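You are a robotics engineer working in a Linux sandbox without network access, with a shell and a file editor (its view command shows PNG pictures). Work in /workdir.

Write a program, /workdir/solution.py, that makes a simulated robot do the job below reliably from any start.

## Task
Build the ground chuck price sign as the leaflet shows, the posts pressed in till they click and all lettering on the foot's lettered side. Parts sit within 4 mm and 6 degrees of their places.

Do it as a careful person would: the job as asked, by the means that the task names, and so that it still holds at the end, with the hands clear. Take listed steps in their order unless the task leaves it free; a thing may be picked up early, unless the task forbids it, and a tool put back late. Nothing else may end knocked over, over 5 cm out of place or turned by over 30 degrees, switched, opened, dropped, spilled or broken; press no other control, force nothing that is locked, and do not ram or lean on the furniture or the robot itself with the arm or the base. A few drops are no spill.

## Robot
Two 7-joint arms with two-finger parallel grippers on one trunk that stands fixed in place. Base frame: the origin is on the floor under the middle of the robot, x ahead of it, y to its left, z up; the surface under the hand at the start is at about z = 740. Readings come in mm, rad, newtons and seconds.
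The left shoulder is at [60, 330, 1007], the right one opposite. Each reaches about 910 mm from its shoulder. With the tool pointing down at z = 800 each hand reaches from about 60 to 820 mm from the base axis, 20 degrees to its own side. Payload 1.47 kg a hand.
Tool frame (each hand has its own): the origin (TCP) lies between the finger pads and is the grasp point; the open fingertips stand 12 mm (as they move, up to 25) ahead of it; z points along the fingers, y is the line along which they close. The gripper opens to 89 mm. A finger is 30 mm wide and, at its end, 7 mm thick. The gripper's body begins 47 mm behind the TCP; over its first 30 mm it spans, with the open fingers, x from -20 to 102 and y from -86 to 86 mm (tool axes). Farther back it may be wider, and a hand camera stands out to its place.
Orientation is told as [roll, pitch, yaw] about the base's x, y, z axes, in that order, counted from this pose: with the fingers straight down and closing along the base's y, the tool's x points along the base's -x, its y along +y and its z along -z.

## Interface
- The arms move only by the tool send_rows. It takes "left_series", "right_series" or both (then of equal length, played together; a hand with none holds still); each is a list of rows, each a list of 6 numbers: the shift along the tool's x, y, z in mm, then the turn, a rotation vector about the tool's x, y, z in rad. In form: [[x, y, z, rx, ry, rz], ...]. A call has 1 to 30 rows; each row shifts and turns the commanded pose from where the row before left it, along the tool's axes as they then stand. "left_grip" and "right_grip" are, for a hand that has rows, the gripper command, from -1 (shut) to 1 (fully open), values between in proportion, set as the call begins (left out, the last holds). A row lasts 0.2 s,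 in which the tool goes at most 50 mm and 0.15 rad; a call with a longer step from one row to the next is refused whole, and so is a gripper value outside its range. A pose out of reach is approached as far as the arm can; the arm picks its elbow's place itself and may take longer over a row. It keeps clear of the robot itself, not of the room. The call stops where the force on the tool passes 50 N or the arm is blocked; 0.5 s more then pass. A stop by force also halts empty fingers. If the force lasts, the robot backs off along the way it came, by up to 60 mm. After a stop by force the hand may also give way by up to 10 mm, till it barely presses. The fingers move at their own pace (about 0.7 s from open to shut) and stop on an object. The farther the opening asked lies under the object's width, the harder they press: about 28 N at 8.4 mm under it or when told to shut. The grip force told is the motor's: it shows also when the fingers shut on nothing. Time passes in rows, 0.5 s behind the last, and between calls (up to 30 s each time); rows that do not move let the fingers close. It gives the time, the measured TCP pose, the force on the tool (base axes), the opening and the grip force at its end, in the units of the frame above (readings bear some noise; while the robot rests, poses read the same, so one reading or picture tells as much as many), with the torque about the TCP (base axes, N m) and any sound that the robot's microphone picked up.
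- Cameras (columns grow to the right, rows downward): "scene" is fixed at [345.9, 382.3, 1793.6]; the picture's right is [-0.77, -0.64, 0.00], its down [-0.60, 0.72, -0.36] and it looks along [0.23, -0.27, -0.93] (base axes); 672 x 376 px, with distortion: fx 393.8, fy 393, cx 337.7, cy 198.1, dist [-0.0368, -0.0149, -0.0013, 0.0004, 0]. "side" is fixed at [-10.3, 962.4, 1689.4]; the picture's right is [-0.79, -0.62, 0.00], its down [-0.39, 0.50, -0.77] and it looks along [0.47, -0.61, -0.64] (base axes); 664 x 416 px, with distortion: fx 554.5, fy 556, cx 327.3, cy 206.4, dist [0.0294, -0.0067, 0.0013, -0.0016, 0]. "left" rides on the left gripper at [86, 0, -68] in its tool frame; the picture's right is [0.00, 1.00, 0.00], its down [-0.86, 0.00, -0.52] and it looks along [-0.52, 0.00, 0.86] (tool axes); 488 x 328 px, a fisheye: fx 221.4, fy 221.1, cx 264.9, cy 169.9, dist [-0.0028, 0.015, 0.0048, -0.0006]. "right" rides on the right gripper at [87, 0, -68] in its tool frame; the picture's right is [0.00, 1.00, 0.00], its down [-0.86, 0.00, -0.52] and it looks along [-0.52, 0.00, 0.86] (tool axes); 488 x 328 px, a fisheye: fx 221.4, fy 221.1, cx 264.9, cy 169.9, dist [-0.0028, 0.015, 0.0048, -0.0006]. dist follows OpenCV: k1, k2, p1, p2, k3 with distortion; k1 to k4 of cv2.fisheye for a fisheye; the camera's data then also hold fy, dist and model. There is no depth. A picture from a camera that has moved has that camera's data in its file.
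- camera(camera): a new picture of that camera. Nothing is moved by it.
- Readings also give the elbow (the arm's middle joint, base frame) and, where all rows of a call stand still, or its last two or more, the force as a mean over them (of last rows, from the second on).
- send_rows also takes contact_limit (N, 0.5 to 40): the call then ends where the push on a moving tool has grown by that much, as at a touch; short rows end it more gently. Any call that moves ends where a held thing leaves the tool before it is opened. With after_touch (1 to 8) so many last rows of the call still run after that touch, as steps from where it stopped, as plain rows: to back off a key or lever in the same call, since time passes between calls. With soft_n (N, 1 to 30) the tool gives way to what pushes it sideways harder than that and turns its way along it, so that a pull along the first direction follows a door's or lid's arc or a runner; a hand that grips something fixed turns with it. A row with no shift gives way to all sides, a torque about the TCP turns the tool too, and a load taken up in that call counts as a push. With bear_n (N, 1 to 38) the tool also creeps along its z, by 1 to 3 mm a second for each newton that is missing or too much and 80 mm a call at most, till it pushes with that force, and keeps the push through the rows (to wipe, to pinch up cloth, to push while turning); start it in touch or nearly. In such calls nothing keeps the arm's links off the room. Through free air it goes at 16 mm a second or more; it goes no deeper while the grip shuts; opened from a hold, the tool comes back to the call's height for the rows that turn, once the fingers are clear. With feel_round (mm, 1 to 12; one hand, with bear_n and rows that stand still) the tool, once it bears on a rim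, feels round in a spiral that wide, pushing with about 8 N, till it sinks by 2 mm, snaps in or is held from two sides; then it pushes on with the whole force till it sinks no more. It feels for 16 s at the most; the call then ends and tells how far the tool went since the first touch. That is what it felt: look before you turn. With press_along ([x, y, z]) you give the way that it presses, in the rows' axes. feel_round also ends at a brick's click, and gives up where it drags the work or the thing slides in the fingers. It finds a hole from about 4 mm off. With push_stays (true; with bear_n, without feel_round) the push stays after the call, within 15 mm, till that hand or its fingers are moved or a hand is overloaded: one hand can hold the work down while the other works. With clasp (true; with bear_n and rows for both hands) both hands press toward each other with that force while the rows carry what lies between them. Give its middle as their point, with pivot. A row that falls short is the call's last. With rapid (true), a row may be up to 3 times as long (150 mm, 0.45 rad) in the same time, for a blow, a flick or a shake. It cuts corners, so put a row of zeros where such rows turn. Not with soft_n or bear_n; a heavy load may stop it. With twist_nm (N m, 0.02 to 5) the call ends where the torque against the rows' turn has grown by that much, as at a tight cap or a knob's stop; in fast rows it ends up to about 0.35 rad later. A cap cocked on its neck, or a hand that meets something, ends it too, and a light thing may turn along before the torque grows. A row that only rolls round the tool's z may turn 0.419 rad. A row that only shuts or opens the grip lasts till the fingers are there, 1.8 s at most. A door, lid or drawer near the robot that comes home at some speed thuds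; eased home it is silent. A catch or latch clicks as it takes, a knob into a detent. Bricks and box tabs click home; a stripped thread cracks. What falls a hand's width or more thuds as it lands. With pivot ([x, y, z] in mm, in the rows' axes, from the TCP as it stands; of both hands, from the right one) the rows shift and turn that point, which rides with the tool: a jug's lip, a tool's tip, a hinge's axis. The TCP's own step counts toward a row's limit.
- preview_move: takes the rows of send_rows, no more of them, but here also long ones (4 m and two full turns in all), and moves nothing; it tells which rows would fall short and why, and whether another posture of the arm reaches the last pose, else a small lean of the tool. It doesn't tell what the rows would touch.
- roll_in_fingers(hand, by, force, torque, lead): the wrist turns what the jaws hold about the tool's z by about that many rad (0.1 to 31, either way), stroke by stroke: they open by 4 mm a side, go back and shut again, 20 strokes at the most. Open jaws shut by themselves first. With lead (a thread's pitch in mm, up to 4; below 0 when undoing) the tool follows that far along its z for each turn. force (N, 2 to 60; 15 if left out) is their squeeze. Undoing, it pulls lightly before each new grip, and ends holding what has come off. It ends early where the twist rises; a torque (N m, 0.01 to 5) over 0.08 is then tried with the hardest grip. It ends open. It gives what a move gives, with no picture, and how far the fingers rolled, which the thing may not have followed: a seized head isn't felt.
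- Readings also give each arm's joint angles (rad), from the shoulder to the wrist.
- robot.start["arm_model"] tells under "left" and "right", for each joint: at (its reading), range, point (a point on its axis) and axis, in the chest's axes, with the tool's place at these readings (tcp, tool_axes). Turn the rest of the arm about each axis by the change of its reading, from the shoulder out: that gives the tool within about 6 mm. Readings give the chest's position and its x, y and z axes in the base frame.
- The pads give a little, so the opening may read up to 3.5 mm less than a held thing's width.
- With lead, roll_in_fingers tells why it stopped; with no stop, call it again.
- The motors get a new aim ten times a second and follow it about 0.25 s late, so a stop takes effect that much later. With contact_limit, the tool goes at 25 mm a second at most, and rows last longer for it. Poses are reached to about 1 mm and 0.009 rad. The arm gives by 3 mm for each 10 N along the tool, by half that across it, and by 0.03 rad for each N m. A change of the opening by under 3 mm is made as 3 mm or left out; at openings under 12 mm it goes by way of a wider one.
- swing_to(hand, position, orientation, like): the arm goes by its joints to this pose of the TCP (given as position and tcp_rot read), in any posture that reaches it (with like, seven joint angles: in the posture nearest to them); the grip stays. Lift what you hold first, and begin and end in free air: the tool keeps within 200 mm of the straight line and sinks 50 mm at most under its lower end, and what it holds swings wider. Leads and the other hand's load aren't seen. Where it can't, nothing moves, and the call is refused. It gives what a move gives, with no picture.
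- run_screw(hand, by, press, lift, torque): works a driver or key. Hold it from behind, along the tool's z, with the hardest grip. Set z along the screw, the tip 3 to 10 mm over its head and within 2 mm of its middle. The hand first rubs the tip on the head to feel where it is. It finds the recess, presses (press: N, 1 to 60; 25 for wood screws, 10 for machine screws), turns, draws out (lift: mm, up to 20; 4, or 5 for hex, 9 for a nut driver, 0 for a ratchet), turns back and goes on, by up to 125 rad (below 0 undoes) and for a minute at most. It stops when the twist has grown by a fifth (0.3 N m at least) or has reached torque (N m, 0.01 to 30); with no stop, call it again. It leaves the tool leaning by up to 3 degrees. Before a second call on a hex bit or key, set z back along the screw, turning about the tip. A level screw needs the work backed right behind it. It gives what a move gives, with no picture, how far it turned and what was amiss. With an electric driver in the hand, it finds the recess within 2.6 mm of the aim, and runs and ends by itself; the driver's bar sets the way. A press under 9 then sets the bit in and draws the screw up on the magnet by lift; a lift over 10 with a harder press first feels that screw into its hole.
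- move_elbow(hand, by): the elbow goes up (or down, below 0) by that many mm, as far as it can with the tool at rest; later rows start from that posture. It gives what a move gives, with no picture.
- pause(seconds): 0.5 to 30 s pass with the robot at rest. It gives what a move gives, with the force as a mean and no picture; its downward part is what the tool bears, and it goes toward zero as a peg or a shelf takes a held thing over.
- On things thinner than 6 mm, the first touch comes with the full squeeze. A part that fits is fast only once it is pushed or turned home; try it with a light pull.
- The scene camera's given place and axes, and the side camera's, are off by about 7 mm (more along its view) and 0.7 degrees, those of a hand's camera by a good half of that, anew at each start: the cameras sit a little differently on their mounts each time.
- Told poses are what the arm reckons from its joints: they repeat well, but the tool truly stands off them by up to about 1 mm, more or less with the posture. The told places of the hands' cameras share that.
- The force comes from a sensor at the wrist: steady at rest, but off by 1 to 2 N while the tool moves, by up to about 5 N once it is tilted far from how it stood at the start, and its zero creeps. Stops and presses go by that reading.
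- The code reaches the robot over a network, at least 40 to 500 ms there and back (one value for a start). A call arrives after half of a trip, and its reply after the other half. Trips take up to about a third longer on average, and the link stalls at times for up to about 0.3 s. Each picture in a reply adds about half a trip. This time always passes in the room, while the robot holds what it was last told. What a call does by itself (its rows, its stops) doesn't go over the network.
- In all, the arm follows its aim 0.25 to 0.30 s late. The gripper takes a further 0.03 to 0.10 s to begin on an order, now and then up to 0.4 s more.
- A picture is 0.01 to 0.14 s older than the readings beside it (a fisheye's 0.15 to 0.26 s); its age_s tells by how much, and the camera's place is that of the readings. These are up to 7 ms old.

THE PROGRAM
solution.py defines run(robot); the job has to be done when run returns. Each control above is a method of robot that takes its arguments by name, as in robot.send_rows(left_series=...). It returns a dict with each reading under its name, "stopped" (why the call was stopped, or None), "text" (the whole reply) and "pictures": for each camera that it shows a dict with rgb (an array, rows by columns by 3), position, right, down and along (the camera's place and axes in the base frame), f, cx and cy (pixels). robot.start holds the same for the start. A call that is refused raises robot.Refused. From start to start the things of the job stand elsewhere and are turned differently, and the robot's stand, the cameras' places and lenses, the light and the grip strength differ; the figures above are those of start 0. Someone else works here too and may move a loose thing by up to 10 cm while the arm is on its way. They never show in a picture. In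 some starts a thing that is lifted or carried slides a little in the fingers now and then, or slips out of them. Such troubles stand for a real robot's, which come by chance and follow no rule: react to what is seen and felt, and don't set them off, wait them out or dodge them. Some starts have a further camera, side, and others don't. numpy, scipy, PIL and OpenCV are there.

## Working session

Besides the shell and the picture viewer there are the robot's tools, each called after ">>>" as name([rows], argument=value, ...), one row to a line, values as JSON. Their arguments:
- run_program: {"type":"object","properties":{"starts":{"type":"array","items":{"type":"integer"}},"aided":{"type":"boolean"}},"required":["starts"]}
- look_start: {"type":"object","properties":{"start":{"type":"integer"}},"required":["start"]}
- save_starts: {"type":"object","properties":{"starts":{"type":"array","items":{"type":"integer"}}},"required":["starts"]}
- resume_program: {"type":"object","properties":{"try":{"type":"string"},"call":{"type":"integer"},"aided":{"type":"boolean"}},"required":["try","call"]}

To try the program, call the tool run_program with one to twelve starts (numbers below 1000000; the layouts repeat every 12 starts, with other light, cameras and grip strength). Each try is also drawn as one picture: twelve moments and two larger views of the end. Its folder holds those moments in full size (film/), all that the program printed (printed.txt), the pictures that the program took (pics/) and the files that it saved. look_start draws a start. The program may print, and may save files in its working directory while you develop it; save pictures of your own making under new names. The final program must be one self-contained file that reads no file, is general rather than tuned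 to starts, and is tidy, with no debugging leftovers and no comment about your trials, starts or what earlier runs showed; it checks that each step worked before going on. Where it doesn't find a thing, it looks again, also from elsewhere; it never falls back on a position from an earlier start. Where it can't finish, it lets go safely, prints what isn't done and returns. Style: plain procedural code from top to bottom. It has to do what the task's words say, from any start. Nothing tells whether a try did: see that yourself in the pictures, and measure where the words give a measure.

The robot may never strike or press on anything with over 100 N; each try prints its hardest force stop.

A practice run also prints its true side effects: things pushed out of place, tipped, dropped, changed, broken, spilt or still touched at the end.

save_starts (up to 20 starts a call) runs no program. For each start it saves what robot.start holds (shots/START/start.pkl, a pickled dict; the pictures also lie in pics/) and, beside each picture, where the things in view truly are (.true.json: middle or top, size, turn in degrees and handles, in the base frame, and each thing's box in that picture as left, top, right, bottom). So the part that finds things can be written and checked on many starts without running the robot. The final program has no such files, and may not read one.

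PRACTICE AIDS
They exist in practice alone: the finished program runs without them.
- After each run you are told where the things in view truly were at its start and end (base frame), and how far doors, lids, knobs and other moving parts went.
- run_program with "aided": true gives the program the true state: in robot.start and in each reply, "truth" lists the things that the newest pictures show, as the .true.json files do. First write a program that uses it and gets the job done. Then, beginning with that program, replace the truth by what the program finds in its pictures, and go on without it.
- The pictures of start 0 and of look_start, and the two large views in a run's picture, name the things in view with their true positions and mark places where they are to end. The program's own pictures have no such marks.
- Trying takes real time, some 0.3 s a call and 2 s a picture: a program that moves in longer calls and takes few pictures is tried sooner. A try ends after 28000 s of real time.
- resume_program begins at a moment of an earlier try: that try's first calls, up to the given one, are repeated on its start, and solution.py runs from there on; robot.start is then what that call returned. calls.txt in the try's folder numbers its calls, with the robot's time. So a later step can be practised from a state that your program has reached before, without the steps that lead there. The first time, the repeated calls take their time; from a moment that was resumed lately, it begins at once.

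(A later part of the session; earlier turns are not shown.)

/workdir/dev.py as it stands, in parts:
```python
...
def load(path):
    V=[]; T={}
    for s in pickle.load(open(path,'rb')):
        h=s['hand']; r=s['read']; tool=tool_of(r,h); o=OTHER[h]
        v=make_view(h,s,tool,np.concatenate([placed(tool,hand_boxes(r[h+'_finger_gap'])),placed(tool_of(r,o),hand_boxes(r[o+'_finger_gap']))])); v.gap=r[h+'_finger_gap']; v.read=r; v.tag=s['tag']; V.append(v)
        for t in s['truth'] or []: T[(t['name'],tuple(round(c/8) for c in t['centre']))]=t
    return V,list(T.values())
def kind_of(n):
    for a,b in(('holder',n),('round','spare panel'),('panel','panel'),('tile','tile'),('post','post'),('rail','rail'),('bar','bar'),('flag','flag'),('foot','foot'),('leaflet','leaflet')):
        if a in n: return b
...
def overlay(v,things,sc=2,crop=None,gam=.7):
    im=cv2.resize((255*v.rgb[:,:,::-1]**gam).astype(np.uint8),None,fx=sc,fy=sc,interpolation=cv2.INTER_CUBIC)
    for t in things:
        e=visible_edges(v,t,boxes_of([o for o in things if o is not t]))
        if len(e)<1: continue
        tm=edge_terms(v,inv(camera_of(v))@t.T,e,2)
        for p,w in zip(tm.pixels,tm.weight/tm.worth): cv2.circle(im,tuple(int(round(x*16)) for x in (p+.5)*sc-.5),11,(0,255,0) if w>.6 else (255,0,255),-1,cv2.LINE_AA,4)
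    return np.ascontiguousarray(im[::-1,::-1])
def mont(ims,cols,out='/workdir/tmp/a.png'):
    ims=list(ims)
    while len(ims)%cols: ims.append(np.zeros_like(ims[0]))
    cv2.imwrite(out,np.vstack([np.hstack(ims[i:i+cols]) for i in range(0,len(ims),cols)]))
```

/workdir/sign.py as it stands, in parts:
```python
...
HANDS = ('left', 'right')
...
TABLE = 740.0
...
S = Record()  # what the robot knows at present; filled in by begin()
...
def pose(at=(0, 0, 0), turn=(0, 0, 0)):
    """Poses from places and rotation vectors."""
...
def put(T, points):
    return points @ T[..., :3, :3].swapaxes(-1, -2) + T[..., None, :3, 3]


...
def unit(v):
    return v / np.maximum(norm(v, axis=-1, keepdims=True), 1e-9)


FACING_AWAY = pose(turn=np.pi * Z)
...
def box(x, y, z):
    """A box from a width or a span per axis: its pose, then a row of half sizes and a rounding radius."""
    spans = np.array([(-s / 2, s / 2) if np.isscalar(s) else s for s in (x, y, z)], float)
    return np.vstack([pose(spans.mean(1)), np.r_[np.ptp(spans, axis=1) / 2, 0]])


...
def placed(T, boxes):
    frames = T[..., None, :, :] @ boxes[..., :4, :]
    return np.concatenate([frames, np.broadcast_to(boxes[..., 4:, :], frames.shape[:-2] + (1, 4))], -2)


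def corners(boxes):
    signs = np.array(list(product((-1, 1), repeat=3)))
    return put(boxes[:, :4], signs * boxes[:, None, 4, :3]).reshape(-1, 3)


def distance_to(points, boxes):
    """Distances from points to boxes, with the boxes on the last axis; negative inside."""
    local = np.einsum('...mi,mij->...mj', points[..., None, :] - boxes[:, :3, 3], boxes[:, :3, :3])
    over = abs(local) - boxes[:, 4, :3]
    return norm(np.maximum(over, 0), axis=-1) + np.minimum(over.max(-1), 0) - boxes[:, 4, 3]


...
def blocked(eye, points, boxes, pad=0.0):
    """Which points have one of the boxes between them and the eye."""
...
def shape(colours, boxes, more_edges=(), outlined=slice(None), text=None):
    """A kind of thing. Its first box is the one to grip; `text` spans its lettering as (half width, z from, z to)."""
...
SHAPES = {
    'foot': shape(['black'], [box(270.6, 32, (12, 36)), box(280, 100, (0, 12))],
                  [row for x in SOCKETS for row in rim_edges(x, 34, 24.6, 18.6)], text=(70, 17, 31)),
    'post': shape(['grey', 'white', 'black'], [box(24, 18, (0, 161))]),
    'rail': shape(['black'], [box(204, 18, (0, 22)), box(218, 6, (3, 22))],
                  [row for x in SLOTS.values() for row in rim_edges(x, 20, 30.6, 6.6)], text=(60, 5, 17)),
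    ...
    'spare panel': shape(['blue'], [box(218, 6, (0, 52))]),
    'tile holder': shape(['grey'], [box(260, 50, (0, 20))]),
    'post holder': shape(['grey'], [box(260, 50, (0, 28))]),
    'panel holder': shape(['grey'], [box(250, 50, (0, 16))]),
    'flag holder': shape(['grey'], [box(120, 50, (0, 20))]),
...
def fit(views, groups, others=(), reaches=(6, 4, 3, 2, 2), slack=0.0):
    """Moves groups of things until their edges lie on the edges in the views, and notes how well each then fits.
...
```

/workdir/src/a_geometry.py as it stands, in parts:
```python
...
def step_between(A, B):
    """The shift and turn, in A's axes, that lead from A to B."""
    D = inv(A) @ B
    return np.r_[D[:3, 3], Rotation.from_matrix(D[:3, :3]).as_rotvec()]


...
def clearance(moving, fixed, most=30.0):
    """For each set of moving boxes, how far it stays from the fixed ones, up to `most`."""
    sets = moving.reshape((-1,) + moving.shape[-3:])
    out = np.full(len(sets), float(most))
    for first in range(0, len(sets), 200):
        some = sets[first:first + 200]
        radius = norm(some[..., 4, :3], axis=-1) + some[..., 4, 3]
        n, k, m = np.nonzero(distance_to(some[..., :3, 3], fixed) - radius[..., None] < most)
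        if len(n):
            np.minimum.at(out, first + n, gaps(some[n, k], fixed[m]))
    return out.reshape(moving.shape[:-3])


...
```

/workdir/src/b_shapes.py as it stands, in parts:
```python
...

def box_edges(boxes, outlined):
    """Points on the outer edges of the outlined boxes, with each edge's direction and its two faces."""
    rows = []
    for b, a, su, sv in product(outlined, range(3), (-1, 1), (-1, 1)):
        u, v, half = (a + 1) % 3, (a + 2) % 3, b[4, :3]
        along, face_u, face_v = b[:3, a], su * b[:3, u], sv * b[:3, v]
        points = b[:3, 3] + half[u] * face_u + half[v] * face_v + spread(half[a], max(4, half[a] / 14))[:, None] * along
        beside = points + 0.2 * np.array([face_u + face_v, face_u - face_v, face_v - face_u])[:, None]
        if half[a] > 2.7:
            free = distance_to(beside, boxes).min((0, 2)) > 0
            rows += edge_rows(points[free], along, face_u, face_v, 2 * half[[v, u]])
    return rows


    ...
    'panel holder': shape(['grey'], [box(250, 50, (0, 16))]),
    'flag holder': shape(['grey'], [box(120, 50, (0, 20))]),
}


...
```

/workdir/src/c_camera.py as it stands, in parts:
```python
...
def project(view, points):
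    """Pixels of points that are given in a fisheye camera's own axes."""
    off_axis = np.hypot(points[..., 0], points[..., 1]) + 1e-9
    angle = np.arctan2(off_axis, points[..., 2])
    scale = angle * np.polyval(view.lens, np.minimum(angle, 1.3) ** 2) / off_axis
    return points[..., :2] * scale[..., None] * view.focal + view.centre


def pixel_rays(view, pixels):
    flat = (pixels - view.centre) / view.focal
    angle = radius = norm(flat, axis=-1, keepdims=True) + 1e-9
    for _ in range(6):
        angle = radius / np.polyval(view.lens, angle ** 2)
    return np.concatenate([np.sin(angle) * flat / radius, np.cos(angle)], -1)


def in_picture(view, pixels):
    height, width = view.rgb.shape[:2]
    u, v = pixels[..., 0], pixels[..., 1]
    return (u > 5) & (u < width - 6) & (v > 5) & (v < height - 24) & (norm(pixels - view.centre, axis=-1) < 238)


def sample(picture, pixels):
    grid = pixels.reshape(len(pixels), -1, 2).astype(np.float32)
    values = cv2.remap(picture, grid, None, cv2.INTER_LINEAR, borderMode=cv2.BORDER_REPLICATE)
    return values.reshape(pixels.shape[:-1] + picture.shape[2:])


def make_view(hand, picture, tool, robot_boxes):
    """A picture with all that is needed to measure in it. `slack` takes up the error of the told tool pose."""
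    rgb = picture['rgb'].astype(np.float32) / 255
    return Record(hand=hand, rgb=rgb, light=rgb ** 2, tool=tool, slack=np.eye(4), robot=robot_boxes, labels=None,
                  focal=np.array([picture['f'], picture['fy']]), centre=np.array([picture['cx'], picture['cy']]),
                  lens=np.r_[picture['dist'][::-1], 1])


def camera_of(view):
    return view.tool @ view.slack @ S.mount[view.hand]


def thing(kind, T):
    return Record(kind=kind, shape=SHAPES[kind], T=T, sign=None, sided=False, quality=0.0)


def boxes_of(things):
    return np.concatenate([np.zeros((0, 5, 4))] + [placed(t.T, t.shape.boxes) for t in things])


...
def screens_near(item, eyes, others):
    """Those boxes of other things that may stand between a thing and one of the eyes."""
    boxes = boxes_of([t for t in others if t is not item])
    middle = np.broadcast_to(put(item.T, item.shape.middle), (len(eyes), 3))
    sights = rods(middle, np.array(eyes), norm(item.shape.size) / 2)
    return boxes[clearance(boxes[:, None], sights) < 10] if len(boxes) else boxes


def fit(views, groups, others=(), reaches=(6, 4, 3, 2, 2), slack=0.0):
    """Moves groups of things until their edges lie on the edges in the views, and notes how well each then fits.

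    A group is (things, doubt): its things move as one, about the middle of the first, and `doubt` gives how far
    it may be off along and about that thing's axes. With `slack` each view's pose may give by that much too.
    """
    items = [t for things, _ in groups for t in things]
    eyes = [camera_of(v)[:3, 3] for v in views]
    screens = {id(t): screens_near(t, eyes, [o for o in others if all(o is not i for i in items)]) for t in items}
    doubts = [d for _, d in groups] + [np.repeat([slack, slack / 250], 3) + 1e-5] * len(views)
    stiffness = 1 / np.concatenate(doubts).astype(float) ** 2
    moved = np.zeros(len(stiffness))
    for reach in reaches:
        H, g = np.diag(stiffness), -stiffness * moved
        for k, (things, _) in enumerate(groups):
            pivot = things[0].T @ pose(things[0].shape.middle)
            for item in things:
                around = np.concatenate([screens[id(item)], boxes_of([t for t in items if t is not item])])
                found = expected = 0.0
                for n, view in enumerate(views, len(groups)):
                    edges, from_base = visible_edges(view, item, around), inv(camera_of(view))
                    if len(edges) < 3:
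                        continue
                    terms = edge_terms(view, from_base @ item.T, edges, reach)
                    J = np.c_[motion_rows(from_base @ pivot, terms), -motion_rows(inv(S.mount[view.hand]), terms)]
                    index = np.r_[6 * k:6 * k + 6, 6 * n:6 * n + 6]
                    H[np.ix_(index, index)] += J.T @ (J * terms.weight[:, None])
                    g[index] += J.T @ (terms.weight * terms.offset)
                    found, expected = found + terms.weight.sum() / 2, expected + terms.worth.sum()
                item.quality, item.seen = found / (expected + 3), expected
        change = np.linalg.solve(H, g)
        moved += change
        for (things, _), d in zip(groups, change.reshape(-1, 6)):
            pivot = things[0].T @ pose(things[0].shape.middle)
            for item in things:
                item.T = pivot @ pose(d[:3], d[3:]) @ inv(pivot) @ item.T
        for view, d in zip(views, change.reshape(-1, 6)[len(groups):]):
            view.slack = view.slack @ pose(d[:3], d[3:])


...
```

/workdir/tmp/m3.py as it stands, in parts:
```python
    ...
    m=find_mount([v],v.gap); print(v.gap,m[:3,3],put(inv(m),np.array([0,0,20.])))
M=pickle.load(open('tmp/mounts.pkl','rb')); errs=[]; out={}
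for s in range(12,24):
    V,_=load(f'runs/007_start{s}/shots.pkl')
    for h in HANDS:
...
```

```bash
cd /workdir && cat > tmp/k1.py <<'E'
from dev import *
M=pickle.load(open('tmp/mounts.pkl','rb')); rng=np.random.default_rng(0); F={}
for s in range(12,24):
    V,TR=load(f'runs/007_start{s}/shots.pkl'); th=[b for b in map(true_thing,TR) if b]
    S.mount={h:M[s,h] for h in HANDS}; allb=boxes_of(th)
    for v in V[:12]+V[13:20:3]:
        cam=camera_of(v); eye=cam[:3,3]; L=np.log(cv2.GaussianBlur(v.rgb,(0,0),.7)+.02)
        P=np.c_[rng.uniform(300,800,600),rng.uniform(-550,600,600),np.full(600,740.)]; px=project(v,put(inv(cam),P))
        ok=in_picture(v,px)&~blocked(eye,P,allb,3)&~blocked(eye,P,v.robot,5); tab=sample(L,px[ok]); ref=np.median(tab,0); F.setdefault('ref',[]).append(np.exp(ref)[None]); F.setdefault('table',[]).append(tab-ref)
        for t in th:
            b=t.shape.boxes[0]; h=b[4,:3]; P=rng.uniform(-1,1,(60,3))*np.maximum(h-3,0); k=rng.integers(0,3,60); P[np.arange(60),k]=rng.choice([-1,1],60)*(h[k]+.3)
            N=np.zeros((60,3)); N[np.arange(60),k]=np.sign(P[np.arange(60),k]); N=N@t.T[:3,:3].T
            P=put(t.T,P+b[:3,3]); px=project(v,put(inv(cam),P)); ok=in_picture(v,px)&~blocked(eye,P,allb)&~blocked(eye,P,v.robot,5)&((unit(eye-P)*N).sum(1)>.4)&(norm(P-eye,axis=1)<450)
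            for nm,m in(('top',N[:,2]>.7),('side',N[:,2]<=.7)):
                if (ok&m).any(): F.setdefault((t.kind if 'holder' not in t.kind else 'holder')+' '+nm,[]).append(sample(L,px[ok&m])-ref)
print('ref',np.percentile(np.vstack(F.pop('ref')),[0,50,100],axis=0))
for k in sorted(F):
    A=np.vstack(F[k]); f=np.c_[A[:,0]-A[:,1],A[:,2]-A[:,1],A.max(1),A[:,0]]
    print(f'{k:18s}{len(A):6d}',*[np.percentile(c,[1,10,50,90,99]) for c in f.T])
E
./py tmp/k1.py
```

```text
ref [[0.54 0.44 0.32]
 [0.68 0.55 0.41]
 [0.83 0.69 0.52]]
bar side             349 [-0.17 -0.12 -0.02  0.05  0.1 ] [-0.1  -0.03  0.09  0.21  0.25] [-1.75 -1.61 -1.32 -1.01 -0.76] [-1.82 -1.68 -1.47 -1.18 -0.78]
bar top              201 [-0.24 -0.22 -0.2  -0.13 -0.04] [0.08 0.2  0.28 0.29 0.31] [-0.94 -0.73 -0.66 -0.58 -0.45] [-1.43 -1.19 -1.12 -1.01 -0.68]
flag side            389 [0.   0.06 0.27 0.56 0.63] [-1.   -0.7  -0.05  0.15  0.19] [-0.1  -0.01  0.13  0.29  0.35] [-0.1  -0.01  0.11  0.26  0.34]
flag top             212 [0.29 0.35 0.41 0.47 0.5 ] [-0.67 -0.6  -0.47 -0.35 -0.2 ] [0.17 0.23 0.29 0.35 0.36] [0.17 0.23 0.29 0.35 0.36]
foot side            542 [-0.28 -0.24 -0.19 -0.08 -0.05] [-0.12  0.15  0.25  0.32  0.37] [-1.65 -1.56 -1.28 -0.18  0.08] [-2.19 -2.07 -1.59 -0.61 -0.37]
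foot top             952 [-0.27 -0.23 -0.21 -0.19 -0.15] [0.21 0.25 0.28 0.31 0.35] [-2.28 -1.1  -0.54 -0.33 -0.16] [-2.86 -1.58 -1.03 -0.79 -0.62]
holder side         2539 [-0.24 -0.21 -0.16 -0.08 -0.04] [0.04 0.13 0.23 0.29 0.31] [-1.19 -0.76 -0.48 -0.29 -0.17] [-1.43 -1.09 -0.87 -0.68 -0.54]
holder top          2288 [-0.49 -0.27 -0.24 -0.16  0.39] [-0.18  0.25  0.31  0.34  0.46] [-0.77 -0.27  0.11  0.29  0.38] [-1.36 -0.73 -0.41 -0.25 -0.11]
post side            868 [-0.27 -0.22 -0.09 -0.    0.05] [-0.24 -0.07  0.07  0.27  0.33] [-1.21 -0.84 -0.22 -0.05  0.06] [-1.63 -1.03 -0.42 -0.22 -0.13]
post top             318 [-0.22 -0.2  -0.18 -0.14 -0.06] [0.07 0.19 0.24 0.27 0.29] [-0.43  0.05  0.37  0.53  0.62] [-0.66 -0.31 -0.04  0.08  0.18]
rail side            106 [-0.18 -0.11 -0.03  0.08  0.16] [-0.19 -0.05  0.12  0.22  0.26] [-2.23 -2.05 -1.42 -1.07 -0.55] [-2.4  -2.11 -1.6  -1.27 -0.92]
rail top             324 [-0.27 -0.24 -0.2  -0.17 -0.12] [0.19 0.25 0.29 0.32 0.38] [-1.71 -1.44 -0.83 -0.52 -0.4 ] [-2.33 -1.96 -1.33 -0.96 -0.83]
spare panel side     978 [-1.36 -0.98 -0.3   1.04  1.22] [-0.1   0.1   0.36  0.61  0.65] [-0.83 -0.49 -0.05  0.35  0.51] [-1.81 -1.54 -0.6  -0.15  0.05]
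spare panel top     1155 [-1.05 -0.93 -0.71  0.96  1.01] [0.01 0.1  0.51 0.57 0.6 ] [0.04 0.13 0.47 0.72 0.79] [-1.09 -0.94 -0.54  0.24  0.29]
table              39863 [-0.22 -0.03 -0.    0.02  0.04] [-0.09 -0.04  0.    0.04  0.29] [-0.44 -0.18  0.01  0.16  0.28] [-0.64 -0.21  0.    0.1   0.17]
tile side           3477 [-0.16 -0.14 -0.11 -0.06  0.  ] [-2.62 -2.03 -1.5  -0.94 -0.54] [-0.93 -0.38  0.    0.21  0.31] [-1.01 -0.45 -0.1   0.09  0.18]
tile top            5244 [-0.23 -0.2  -0.17 -0.15 -0.13] [-1.72 -1.45 -0.92 -0.57 -0.41] [0.36 0.45 0.52 0.59 0.64] [0.2  0.28 0.35 0.42 0.46]
```

```bash
cd /workdir && sed -i "s/('round','spare panel')/(' round','spare panel')/" dev.py && python - <<'E'
s=open('/workdir/src/b_shapes.py').read()
s=s.replace("""    'flag holder': shape(['grey'], [box(120, 50, (0, 20))]),
""","""    'flag holder': shape(['grey'], [box(120, 50, (0, 20))]),
    'leaflet': shape(['white'], placed(pose(turn=-0.47 * X), box(420, (0, 2), (0, 297))[None])),
""")
s=s.replace("""def box_edges(boxes, outlined):""","""def box_edges(boxes, outlined):""")
open('/workdir/src/b_shapes.py','w').write(s)
E
cat > tmp/l1.py <<'E'
from dev import *
M=pickle.load(open('tmp/fmounts.pkl','rb')); ims=[]
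s=19
V,TR=load(f'runs/007_start{s}/shots.pkl'); th=[b for b in map(true_thing,[t for t in TR if t['name']!='leaflet']) if b]
S.mount={h:M[s,h] for h in HANDS}
L=thing('leaflet',pose([800,173,740],np.radians(-93)*Z))
for r in(20,14,8): fit(V[:12],[([L],(20,20,5,.1,.02,.05))],th,(r,r,r*.7,r/2,3))
print(L.T,L.quality,np.degrees(Rotation.from_matrix(L.T[:3,:3]).as_euler('xyz')))
mont([overlay(V[i],[L],1.5) for i in(6,10,9,15)],2)
E
./py tmp/l1.py
```

```text
[[ -0.01   1.     0.05 787.98]
 [ -1.    -0.02   0.05 169.21]
 [  0.05  -0.05   1.   757.06]
 [  0.     0.     0.     1.  ]] 0.4489998162418891 [ -2.87  -2.89 -90.78]
```

View /workdir/tmp/a.png

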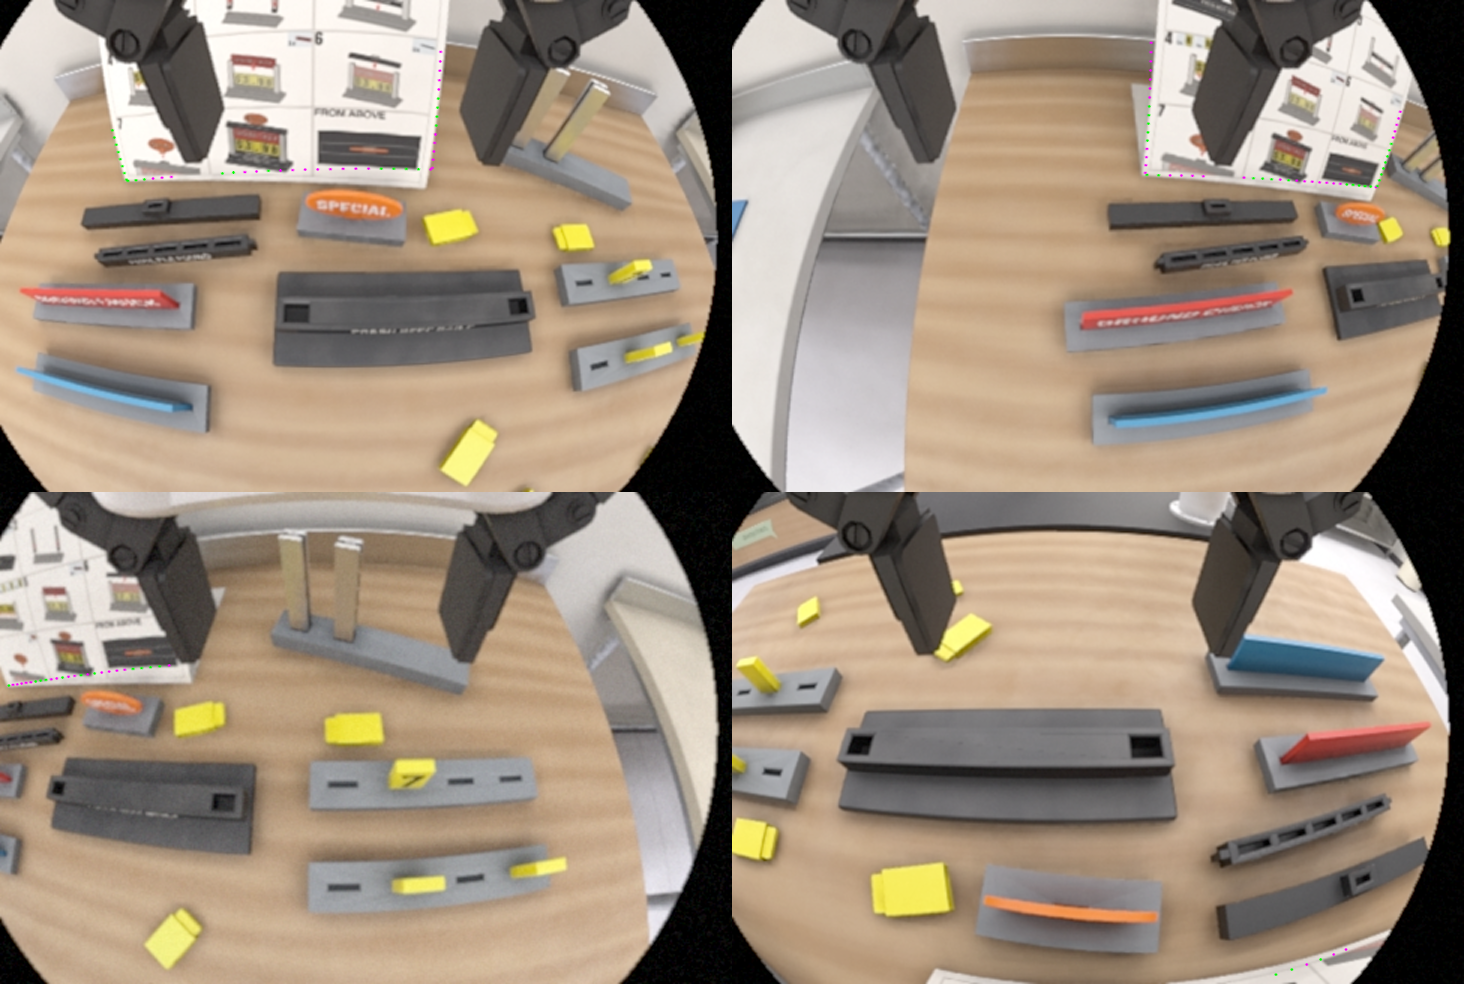

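```bash
cd /workdir && cat > src/d_finding.py <<'E'


# ---------------------------------------------------------------- finding things

COLOURS = ('table', 'black', 'grey', 'white', 'yellow', 'orange', 'red', 'blue', 'any')
CELL = 4.0
LAYERS = 18
WHOLE_TABLE = ((230, -680), (990, 760))
# How things may rest: upright, on a face, on a side, and so on; each as a turn from upright.
UPRIGHT, ON_FACE, ON_BACK, ON_SIDE, ON_HEAD = (pose(turn=v) for v in (0 * X, X * np.pi / 2, -X * np.pi / 2,
                                                                     Y * np.pi / 2, Y * np.pi))
RESTS = {'tile': (ON_FACE, UPRIGHT, ON_SIDE, ON_HEAD), 'flag': (UPRIGHT, ON_FACE), 'panel': (UPRIGHT, ON_FACE),
         'rail': (UPRIGHT, ON_FACE, ON_HEAD), 'bar': (UPRIGHT, ON_FACE, ON_HEAD), 'post': (ON_FACE, ON_SIDE)}
ON_TABLE = (3, 3, 3, 0.002, 0.002, 0.1)
ANYHOW = (3, 3, 3, 0.1, 0.1, 0.1)


def bits(colours):
    return sum(1 << COLOURS.index(c) for c in colours)


def log_colours(view):
    return np.log(cv2.GaussianBlur(view.rgb, (0, 0), 0.7) + 0.02)


def table_colour(views):
    """The bare table's colour in one camera, as the commonest colour where the table lies."""
    points = np.array(list(product(range(300, 800, 20), range(-500, 500, 20), [TABLE])))
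    values = []
    for view in views:
        pixels = project(view, put(inv(camera_of(view)), points))
        values.append(sample(log_colours(view), pixels[in_picture(view, pixels)]))
    return np.median(np.concatenate(values), 0)


def labels_of(view):
    """For each pixel the colours it may be, as bits; none where the robot is in the way."""
    if view.labels is None:
        r, g, b = np.moveaxis(log_colours(view) - S.table_colour[view.hand], -1, 0)
        warm, cool = r - g, b - g
        plain = (abs(warm + 0.15) < 0.2) & (cool > 0.1) & (cool < 0.45)
        tests = [(abs(warm) < 0.085) & (abs(cool) < 0.13) & (r > -0.75), (r < -0.68) & (abs(warm) < 0.35) & (cool > -0.25),
                 plain & (r > -1.15) & (r < 0), plain & (r > -0.2), (cool < -0.3) & (warm < 0.06),
                 (warm > 0.16) & (warm < 0.68) & (cool < -0.1), (warm > 0.5) & (cool > -0.3), warm < -0.45, r > -np.inf]
        height, width = r.shape
        pixels = np.mgrid[1.5:width:4, 1.5:height:4].T
        camera = camera_of(view)
        far = put(camera, 900 * pixel_rays(view, pixels.reshape(-1, 2)))
        free = in_picture(view, pixels) & ~blocked(camera[:3, 3], far, view.robot, 2.0).reshape(pixels.shape[:2])
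        free = np.kron(free, np.ones((4, 4), int))[:height, :width]
        view.labels = (sum(test << k for k, test in enumerate(np.array(tests, int))) * free).astype(np.uint16)
    return view.labels


def labels_at(view, points):
    camera = camera_of(view)
    local = put(inv(camera).astype(np.float32), points)
    u, v = np.moveaxis(np.rint(project(view, local)).astype(int), -1, 0)
    labels = labels_of(view)
    return labels[v.clip(0, labels.shape[0] - 1), u.clip(0, labels.shape[1] - 1)] * (norm(local, axis=-1) < 750)


def scan(views, zone):
    """What each view shows at each cell of the space just over a zone of the table."""
    xs, ys = (np.arange(low, high, CELL) for low, high in zip(*zone))
    cells = np.stack(np.meshgrid(xs, ys, TABLE + CELL * (np.arange(LAYERS) + 0.5), indexing='ij'), -1).astype(np.float32)
    return Record(views=views, cells=cells, labels=np.array([labels_at(view, cells) for view in views]))


def evidence(space, colours, known):
    """How well the views agree that a cell is filled with these colours, leaving out what known things explain."""
    def count(mask):
        return (space.labels & mask > 0).sum(0, dtype=np.float32)
    votes = (count(bits(colours)) - 1.5 * count(bits(['table']))) / np.maximum(count(bits(['any'])), 2)
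    for item in known:
        if set(item.shape.colours) & set(colours) or item.kind == 'leaflet':
            near = norm(space.cells[:, :, 0, :2] - put(item.T, item.shape.middle)[0, :2], axis=-1) < norm(item.shape.size)
            votes[near] *= distance_to(space.cells[near], boxes_of([item])).min(-1) > 5
    return votes.clip(-0.3, 1)


def resting(kind, rest, height):
    """The pose of a thing that rests at this height with its middle over the origin."""
    T = rest @ pose(-SHAPES[kind].middle)
    return pose([0, 0, height - put(T, corners(SHAPES[kind].boxes))[:, 2].min()]) @ T


def template(kind, T):
    """Points within a thing, and points round it."""
    boxes = placed(T, SHAPES[kind].boxes)
    ends = corners(boxes)
    top = TABLE + (CELL if kind == 'leaflet' else CELL * LAYERS)
    points = np.random.default_rng(0).uniform(ends.min(0) - [9, 9, 0], np.r_[ends.max(0)[:2] + 9, min(top, ends[:, 2].max())],
                                              (40000, 3))
    distance = distance_to(points, boxes).min(1)
    return points[distance < 0][:110], points[(distance > 4) & (distance < 9)][:110]


def guesses(space, votes, kind, poses, most=4):
    """The likeliest places and turns for a thing in each of the given resting poses."""
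    seeds = np.argwhere(ndimage.maximum_filter(votes[:, :, :8].max(-1) > 0.45, 3))
    if not len(seeds):
        return []
    seeds = seeds[::1 + len(seeds) // 8000]
    margin = int(norm(SHAPES[kind].size) / 2 / CELL) + 5
    padded = np.pad(votes, ((margin, margin), (margin, margin), (0, 0)))
    strides = np.array([padded.shape[1] * LAYERS, LAYERS, 1])
    first = (seeds + margin) @ strides[:2]
    turns = pose(turn=np.arange(0, np.pi, 8 / SHAPES[kind].size.max())[:, None] * Z)
    out = []
    for T in poses:
        inside, outside = template(kind, T)
        weights = np.r_[np.full(len(inside), 1 / len(inside)), np.full(len(outside), -0.6 / len(outside))]
        offsets = np.floor((put(turns, np.r_[inside, outside]) - TABLE * Z) / CELL + [0.5, 0.5, 0]).astype(int) @ strides
        scores = np.array([padded.ravel()[first[:, None] + o] @ weights.astype(np.float32) for o in offsets])
        for _ in range(most):
            turn, seed = np.unravel_index(scores.argmax(), scores.shape)
            if scores[turn, seed] > 0.2:
                out.append((scores[turn, seed], pose(space.cells[(*seeds[seed], 0)] * [1, 1, 0]) @ turns[turn] @ T))
            scores[:, norm(seeds - seeds[seed], axis=1) * CELL < 25] = 0
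    return sorted(out, key=lambda g: -g[0])


def colour_share(views, item, others):
    """How much of a thing's surface in view has the thing's colour rather than the table's."""
    b = item.shape.boxes[0]
    local = np.array([p for p in product((-1, -0.7, -0.25, 0.25, 0.7, 1), repeat=3) if np.sum(np.abs(p) == 1) == 1])
    points = put(item.T @ b[:4], local * b[4, :3] + 0.3 * np.trunc(local))
    screens = np.concatenate([boxes_of([item]), screens_near(item, [camera_of(v)[:3, 3] for v in views], others)])
    labels = np.concatenate([labels_at(v, points[~blocked(camera_of(v)[:3, 3], points, screens)]) for v in views])
    return np.sum(labels & bits(item.shape.colours) > 0) / (np.sum(labels > 0) + 1)


def best_views(views, item, most=5):
    middle = put(item.T, item.shape.middle)
    showing = [v for v in views if in_picture(v, project(v, put(inv(camera_of(v)), middle)))[0]]
    return sorted(showing, key=lambda v: norm(camera_of(v)[:3, 3] - middle))[:most]


def in_own_axes(item, doubt):
    """A doubt along and about the base's axes, told in the thing's axes."""
    return np.sqrt((item.T[:3, :3].T ** 2 @ np.reshape(doubt, (2, 3)).T ** 2).T.ravel())


def about_middle(item, motion):
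    """A thing's pose after a motion that is given in the base's axes, about the thing's middle."""
    middle = pose(put(item.T, item.shape.middle)[0])
    return middle @ motion @ inv(middle) @ item.T


def best_fit(views, candidates, others, doubt, reaches=(5, 3, 2, 2)):
    """Fits each candidate on its own and returns the one that matches the views best."""
    for item in candidates:
        fit(views, [([item], in_own_axes(item, doubt))], others, reaches)
        if item.kind != 'post':
            item.quality *= min(1, 0.2 + colour_share(views, item, others))
    return max(candidates, key=lambda t: t.quality)


def find(space, kinds, known, rests=(UPRIGHT,), heights=(0,), least=0.3):
    """The best match in a scanned space for one of these kinds of thing, or None."""
    votes = evidence(space, SHAPES[kinds[0]].colours, known)
    found = [(score, kind, T) for kind in kinds for score, T in
             guesses(space, votes, kind, [resting(kind, rest, TABLE + h) for rest in rests for h in heights])]
    found.sort(key=lambda g: -g[0])
    while found:
        leader = thing(*found[0][1:])
        here = [norm(put(T, SHAPES[kind].middle) - put(leader.T, leader.shape.middle)) < 45 for _, kind, T in found]
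        rivals = [thing(kind, T) for (score, kind, T), near in zip(found, here) if near and score > 0.6 * found[0][0]][:6]
        found = [g for g, near in zip(found, here) if not near]
        if kinds[0] in RESTS:
            rivals += [thing(t.kind, about_middle(t, FACING_AWAY)) for t in rivals if abs(t.T[2, 2]) < 0.5]
        views = best_views(space.views, leader)
        best = best_fit(views, rivals, known, ON_TABLE)
        if best.quality > least:
            return best
    return None
E
cat > tmp/d1.py <<'E'
from dev import *
import time
M=pickle.load(open('tmp/fmounts.pkl','rb'))
for s in map(int,sys.argv[1:]):
    V,TR=load(f'runs/007_start{s}/shots.pkl'); th=[b for b in map(true_thing,TR) if b]; V=V[:12]
    S.mount={h:M[s,h] for h in HANDS}; S.table_colour={h:table_colour([v for v in V if v.hand==h]) for h in HANDS}
    t0=time.time(); sp=scan(V,WHOLE_TABLE); print(s,'scan',round(time.time()-t0,1)); K=[]
    def go(kinds,n=1,**k):
        for _ in range(n):
            t0=time.time(); b=find(sp,kinds,K,**k)
            if b is None: print('  none',kinds,round(time.time()-t0,1)); return
            K.append(b); c=put(b.T,b.shape.middle)[0]; t=min([t for t in th if t.shape.colours==b.shape.colours] or th,key=lambda t:norm(put(t.T,t.shape.middle)[0]-c))
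            print(f'  {b.kind:13s}{t.name:20s}',c.round(0),c-put(t.T,t.shape.middle)[0],np.degrees(np.arccos(np.clip((b.T[:3,:3]*t.T[:3,:3]).sum(0),-1,1))).round(0),round(b.quality,2),round(time.time()-t0,1))
    go(['foot']); go(['panel'],rests=RESTS['panel'],heights=(8,)); go(['spare panel'],heights=(8,)); go(['flag'],heights=(9,))
    go(['tile'],10,rests=RESTS['tile'],heights=(0,9)); go(['bar','rail'],3,rests=RESTS['bar']); go(['tile holder','post holder','panel holder','flag holder'],8)
E
./py tmp/d1.py 12
```

```text
12 scan 1.3
  foot         sign foot            [608. 119. 759.] [-0.35 19.23  1.18] [180. 180.   0.] 0.32 0.4
  panel        ground chuck panel   [596. 355. 775.] [  2.47 -31.62   0.96] [180. 180.   0.] 0.35 0.2
  spare panel  ground round panel   [509. 427. 775.] [ 0.61 -3.02  0.79] [180. 180.   0.] 0.39 0.1
  flag         offer flag           [725. 140. 777.] [ 0.07 -1.99 -0.14] [179. 179.   0.] 0.34 0.1
  tile         dollar tile          [ 380. -217.  748.] [-1.15 -2.02  1.61] [0. 0. 0.] 0.41 0.5
  tile         figure nine tile     [709.  22. 747.] [-1.4  -2.43  0.75] [1. 0. 1.] 0.36 0.5
  tile         figure eight tile    [730. -98. 745.] [ 0.35 -2.4  -0.77] [2. 0. 2.] 0.32 0.5
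  tile         figure three tile    [ 585. -317.  744.] [-0.66 -1.37 -1.59] [0. 0. 0.] 0.43 0.6
  tile         point tile           [ 587. -199.  771.] [-1.01 -2.4  -0.73] [178. 178.   0.] 0.57 0.5
  tile         figure six tile      [ 527. -328.  778.] [-1.24 -1.64 -2.07] [179. 179.   0.] 0.5 0.5
  tile         figure seven tile    [ 633. -200.  780.] [-0.49 -1.52 -0.88] [179. 179.   0.] 0.56 0.5
  tile         figure four tile     [ 527. -199.  779.] [-0.82 -1.29 -2.27] [180. 180.   0.] 0.59 0.5
  tile         figure nine tile     [707.  22. 749.] [-2.78 -2.4   2.81] [0. 0. 0.] 0.31 0.9
  none ['tile'] 1.5
  rail         price rail           [664. 363. 750.] [ 0.56 -2.64 -0.64] [0. 0. 0.] 0.71 2.4
  bar          cross bar            [734. 430. 753.] [ 1.39 -2.85 -2.21] [180. 180.   0.] 0.59 2.5
  none ['bar', 'rail'] 3.1
  tile holder  tile holder          [ 527. -231.  748.] [-0.73 -0.8  -2.17] [180. 180.   0.] 0.63 1.5
  tile holder  tile holder          [ 634. -232.  749.] [ 0.81 -1.71 -1.23] [179. 179.   0.] 0.36 1.6
  post holder  tile holder          [ 830. -147.  753.] [197.17  82.59   2.59] [172. 172.   0.] 0.53 1.5
  panel holder panel holder         [508. 428. 748.] [ 0.39 -1.98 -0.2 ] [180. 180.   0.] 0.58 1.2
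  flag holder  flag holder          [724. 139. 752.] [-0.6  -3.3   1.64] [180. 180.   0.] 0.53 1.3
  panel holder tile holder          [ 834. -576.  748.] [ 200.94 -345.64   -1.67] [90. 90.  0.] 0.31 1.3
  post holder  flag holder          [627.  90. 755.] [-97.6  -52.07   4.57] [159. 159.   0.] 0.39 1.4
  panel holder panel holder         [595. 384. 748.] [ 1.17 -2.89 -0.47] [180. 180.   0.] 0.46 1.5
```

```bash
cd /workdir && cat > tmp/d2.py <<'E'
from dev import *
M=pickle.load(open('tmp/fmounts.pkl','rb')); s=int(sys.argv[1])
V,TR=load(f'runs/007_start{s}/shots.pkl'); V=V[:12]
S.mount={h:M[s,h] for h in HANDS}; S.table_colour={h:table_colour([v for v in V if v.hand==h]) for h in HANDS}
print({h:np.exp(c) for h,c in S.table_colour.items()})
pal={'any':(255,0,255),'table':(60,110,150),'grey':(140,140,140),'black':(40,40,40),'white':(255,255,255),'yellow':(0,255,255),'orange':(0,140,255),'red':(0,0,255),'blue':(255,100,0)}
ims=[]
for i in(1,2,6,8,9,10):
    L=labels_of(V[i]); im=np.zeros(L.shape+(3,),np.uint8); im[:]=(0,90,0)
    for c,p in pal.items(): im[L&bits([c])>0]=p
    ims.append(im[::-1,::-1])
mont(ims,3)
E
./py tmp/d2.py 12
```

```text
{'left': array([0.68, 0.54, 0.37], dtype=float32), 'right': array([0.66, 0.54, 0.37], dtype=float32)}
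```

View /workdir/tmp/a.png

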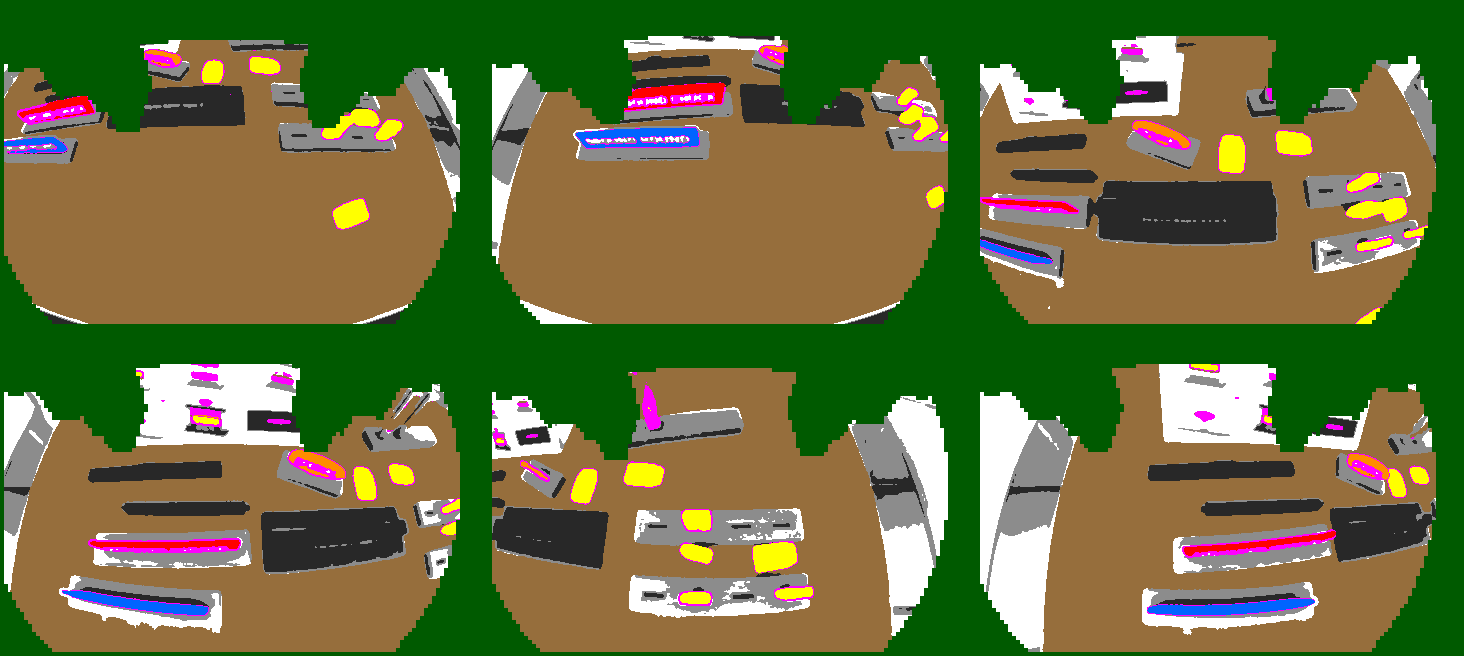

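```bash
cd /workdir && python - <<'E'
import re
p='/workdir/src/d_finding.py'; s=open(p).read()
a=s.index('def template'); b=s.index('def guesses')
s=s[:a]+'''def template(kind, T):
    """Points just within each of a resting thing's four sides, and points just outside them."""
    boxes = placed(T, SHAPES[kind].boxes)
    low, high = corners(boxes).min(0), corners(boxes).max(0)
    high[2] = min(high[2], TABLE + (CELL if kind == 'leaflet' else CELL * LAYERS))
    inside, outside = [], []
    for out in (X, -X, Y, -Y):
        points = np.random.default_rng(0).uniform(low, high, (1500, 3))
        points += (max(low @ out, high @ out) - 2.9 - points @ out)[:, None] * out
        points = points[distance_to(points, boxes).min(1) < 0][:28]
        inside, outside = inside + list(points), outside + list(points + 9 * out)
    return np.array(inside), np.array(outside)


'''+s[b:]
s=s.replace("""            votes[near] *= distance_to(space.cells[near], boxes_of([item])).min(-1) > 5
""","""            votes[near] *= distance_to(space.cells[near], boxes_of([item])).min(-1) > 4
""")
s=s.replace("""        best = best_fit(views, rivals, known, ON_TABLE)
        if best.quality > least:
""","""        best = best_fit(views, rivals, known, ON_TABLE)
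        if best.quality > least and clearance(boxes_of([best]), boxes_of([k for k in known if 'holder' not in k.kind + best.kind])) > -4:
""")
s=s.replace("ON_TABLE = (3, 3, 3, 0.002, 0.002, 0.1)","ON_TABLE = (4, 4, 0.3, 0.002, 0.002, 0.1)")
s+='''

def true_up_mounts(views, item):
    """Turns each camera about the fingers until all its views agree on where a thing lies on the table."""
    shared = {hand: Record(T=np.eye(4)) for hand in HANDS}
    for view in views:
        view.slack = shared[view.hand]
    fit(views, [([item], in_own_axes(item, ON_TABLE))], reaches=(5, 4, 3, 3, 2, 2), slack=(0.2, 0.005))
    for hand in HANDS:
        S.mount[hand] = shared[hand].T @ S.mount[hand]
    for view in views:
        view.slack = Record(T=np.eye(4))
'''
open(p,'w').write(s)
p='/workdir/src/c_camera.py'; s=open(p).read()
s=s.replace("tool=tool, slack=np.eye(4), robot=robot_boxes, labels=None,\n                  focal","tool=tool, slack=Record(T=np.eye(4)), robot=robot_boxes,\n                  labels=None, focal").replace("view.tool @ view.slack @","view.tool @ view.slack.T @")
s=s.replace("reaches=(6, 4, 3, 2, 2), slack=0.0):","reaches=(6, 4, 3, 2, 2), slack=(0, 0)):")
s=s.replace("""With `slack` each view's pose may give by that much too.""","""The views' poses may shift and turn by `slack`.""")
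s=s.replace("""    doubts = [d for _, d in groups] + [np.repeat([slack, slack / 250], 3) + 1e-5] * len(views)
""","""    slacks = {id(v.slack): v.slack for v in views}
    doubts = [d for _, d in groups] + [np.repeat(slack, 3) + 1e-5] * len(slacks)
""")
s=s.replace("""                for n, view in enumerate(views, len(groups)):
""","""                for view in views:
                    n = len(groups) + list(slacks).index(id(view.slack))
""")
s=s.replace("""        for view, d in zip(views, change.reshape(-1, 6)[len(groups):]):
            view.slack = view.slack @ pose(d[:3], d[3:])""","""        for give, d in zip(slacks.values(), change.reshape(-1, 6)[len(groups):]):
            give.T = give.T @ pose(d[:3], d[3:])""")
open(p,'w').write(s)
p='/workdir/src/a_geometry.py'; s=open(p).read()
s=s.replace("    for first in range(0, len(sets), 200):","    for first in range(0, len(sets) if len(fixed) else 0, 200):")
open(p,'w').write(s)
p='/workdir/tmp/d1.py'; s=open(p).read()
s=s.replace("    t0=time.time(); sp=scan","""    f=find(scan(V,WHOLE_TABLE),['foot'],[],least=.15); true_up_mounts(V,f); TM=pickle.load(open('tmp/mounts.pkl','rb')); print([step_between(TM[s,h],S.mount[h])*[1,1,1,1e3,1e3,1e3] for h in HANDS])
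    t0=time.time(); sp=scan""")
s=s.replace("go(['foot']);","go(['foot']); go(['leaflet'],least=0);")
s=s.replace("""            print(f'  {b.kind""","""            ang=np.degrees(np.arccos(np.clip((b.T[:3,:3]*t.T[:3,:3]).sum(0),-1,1))); bad=norm(c-put(t.T,t.shape.middle)[0])>2.5 or b.quality<.5 or b.kind!=t.kind or (b.kind=='tile' and ang[2]>5)
            if bad: print(f'  {b.kind""")
s=s.replace("print('  none',kinds,round(time.time()-t0,1)); return","return")
s+="    print({k:sum(b.kind==k for b in K) for k in SHAPES})\n"
open(p,'w').write(s)
E
./py tmp/d1.py 12 13 20
```

```text
[array([-0.65,  0.71, -0.12,  2.58,  0.12, -0.56]), array([-0.61,  0.16,  0.21, -0.12,  0.39, -0.66])]
12 scan 0.9
  leaflet      cross bar            [875. 347. 873.] [142.18 -85.94 117.86] [177. 177.   0.] 0.14 0.4
  panel        ground chuck panel   [595. 386. 774.] [ 0.88 -0.91  0.05] [180. 180.   0.] 0.33 0.2
  spare panel  ground round panel   [508. 429. 774.] [ 0.1  -0.64  0.2 ] [180. 180.   0.] 0.5 0.1
  flag         offer flag           [725. 141. 776.] [-0.25 -1.02 -1.06] [179. 179.   0.] 0.42 0.1
  tile         figure three tile    [ 586. -316.  746.] [ 0.4  -0.12 -0.24] [0. 0. 0.] 0.44 0.4
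  tile         figure eight tile    [730. -97. 746.] [ 0.11 -1.02 -0.08] [1. 0. 1.] 0.42 0.4
  tile         figure nine tile     [710.  23. 746.] [ 0.07 -0.69 -0.11] [1. 0. 1.] 0.34 0.4
  tile         figure six tile      [ 528. -326.  781.] [ 0.35 -0.48  0.84] [178. 178.   0.] 0.48 0.4
  tile         figure three tile    [ 586. -318.  755.] [ 0.31 -1.66  9.01] [1. 0. 1.] 0.32 0.6
  tile         dollar tile          [ 380. -214.  755.] [-0.72  0.87  8.79] [0. 0. 0.] 0.36 0.5
  tile holder  tile holder          [ 836. -146.  750.] [203.26  83.78   0.09] [172. 172.   0.] 0.33 1.8
  panel holder flag holder          [583. 112. 748.] [-142.22  -30.3    -2.09] [159. 159.   0.] 0.42 2.0
{'foot': 1, 'post': 0, 'rail': 1, 'tile': 10, 'panel': 1, 'bar': 1, 'flag': 1, 'spare panel': 1, 'tile holder': 3, 'post holder': 0, 'panel holder': 3, 'flag holder': 1, 'leaflet': 1}
[array([-0.95,  0.61, -0.16,  3.04,  1.17, -0.13]), array([-0.54,  0.3 ,  0.19,  1.98,  0.31,  1.26])]
13 scan 1.0
  leaflet      cross bar            [782. 340. 873.] [ 35.76  -5.27 117.85] [163. 163.   0.] 0.14 0.5
  flag         offer flag           [726. -97. 776.] [-0.57 -1.03 -1.13] [179. 179.   0.] 0.31 0.1
  tile         figure nine tile     [ 402. -106.  746.] [-1.23 -0.5  -0.25] [0. 0. 0.] 0.48 0.8
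  tile         dollar tile          [ 399. -152.  746.] [-1.34 -0.02 -0.2 ] [1. 0. 1.] 0.37 0.5
  post holder  tile holder          [ 737. -331.  754.] [104.05  -0.79   3.72] [180. 180.   0.] 0.59 1.7
  panel holder flag holder          [582. -14. 748.] [-144.59   82.48   -2.13] [163. 163.   0.] 0.31 2.0
  flag holder  panel holder         [732. 706. 750.] [125.65 405.35   1.99] [176. 176.   0.] 0.31 1.9
{'foot': 1, 'post': 0, 'rail': 1, 'tile': 6, 'panel': 0, 'bar': 1, 'flag': 1, 'spare panel': 1, 'tile holder': 2, 'post holder': 1, 'panel holder': 3, 'flag holder': 2, 'leaflet': 1}
[array([-1.07,  0.31,  0.2 ,  2.96,  3.29,  0.54]), array([ 0.15, -0.73,  0.11,  0.54, -1.31, -1.37])]
20 scan 0.9
  leaflet      cross bar            [814. 313. 873.] [ 48.66 -68.   117.85] [9. 9. 0.] 0.22 0.4
  panel        ground chuck panel   [591. 390. 774.] [-0.94 -0.33  0.16] [180. 180.   0.] 0.41 0.1
  flag         offer flag           [753.  64. 776.] [-2.14  0.09 -1.15] [180. 180.   0.] 0.45 0.1
  tile         figure nine tile     [481.  90. 746.] [-0.1  -0.01 -0.22] [1. 0. 1.] 0.47 0.4
  tile         figure eight tile    [ 467. -321.  746.] [-0.17 -2.12 -7.89] [ 5. 18. 19.] 0.33 0.5
  tile         point tile           [ 884. -161.  746.] [-1.88 -1.09 -0.  ] [3. 0. 3.] 0.39 0.5
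  tile         figure eight tile    [ 466. -320.  755.] [-1.11 -1.    0.94] [ 4. 18. 18.] 0.35 0.5
  bar          cross bar            [762. 381. 755.] [-3.   -0.4  -0.31] [0. 0. 0.] 0.57 2.3
  flag holder  panel holder         [583. 326. 750.] [ -9.41 -64.15   1.8 ] [179. 179.   0.] 0.34 1.2
  flag holder  panel holder         [598. 453. 750.] [ 5.94 62.87  1.89] [180. 180.   0.] 0.41 1.6
  flag holder  tile holder          [ 631. -623.  750.] [  -1.83 -343.45   -0.1 ] [90. 90.  0.] 0.36 1.3
{'foot': 1, 'post': 0, 'rail': 1, 'tile': 9, 'panel': 1, 'bar': 1, 'flag': 1, 'spare panel': 1, 'tile holder': 2, 'post holder': 1, 'panel holder': 1, 'flag holder': 4, 'leaflet': 1}
```

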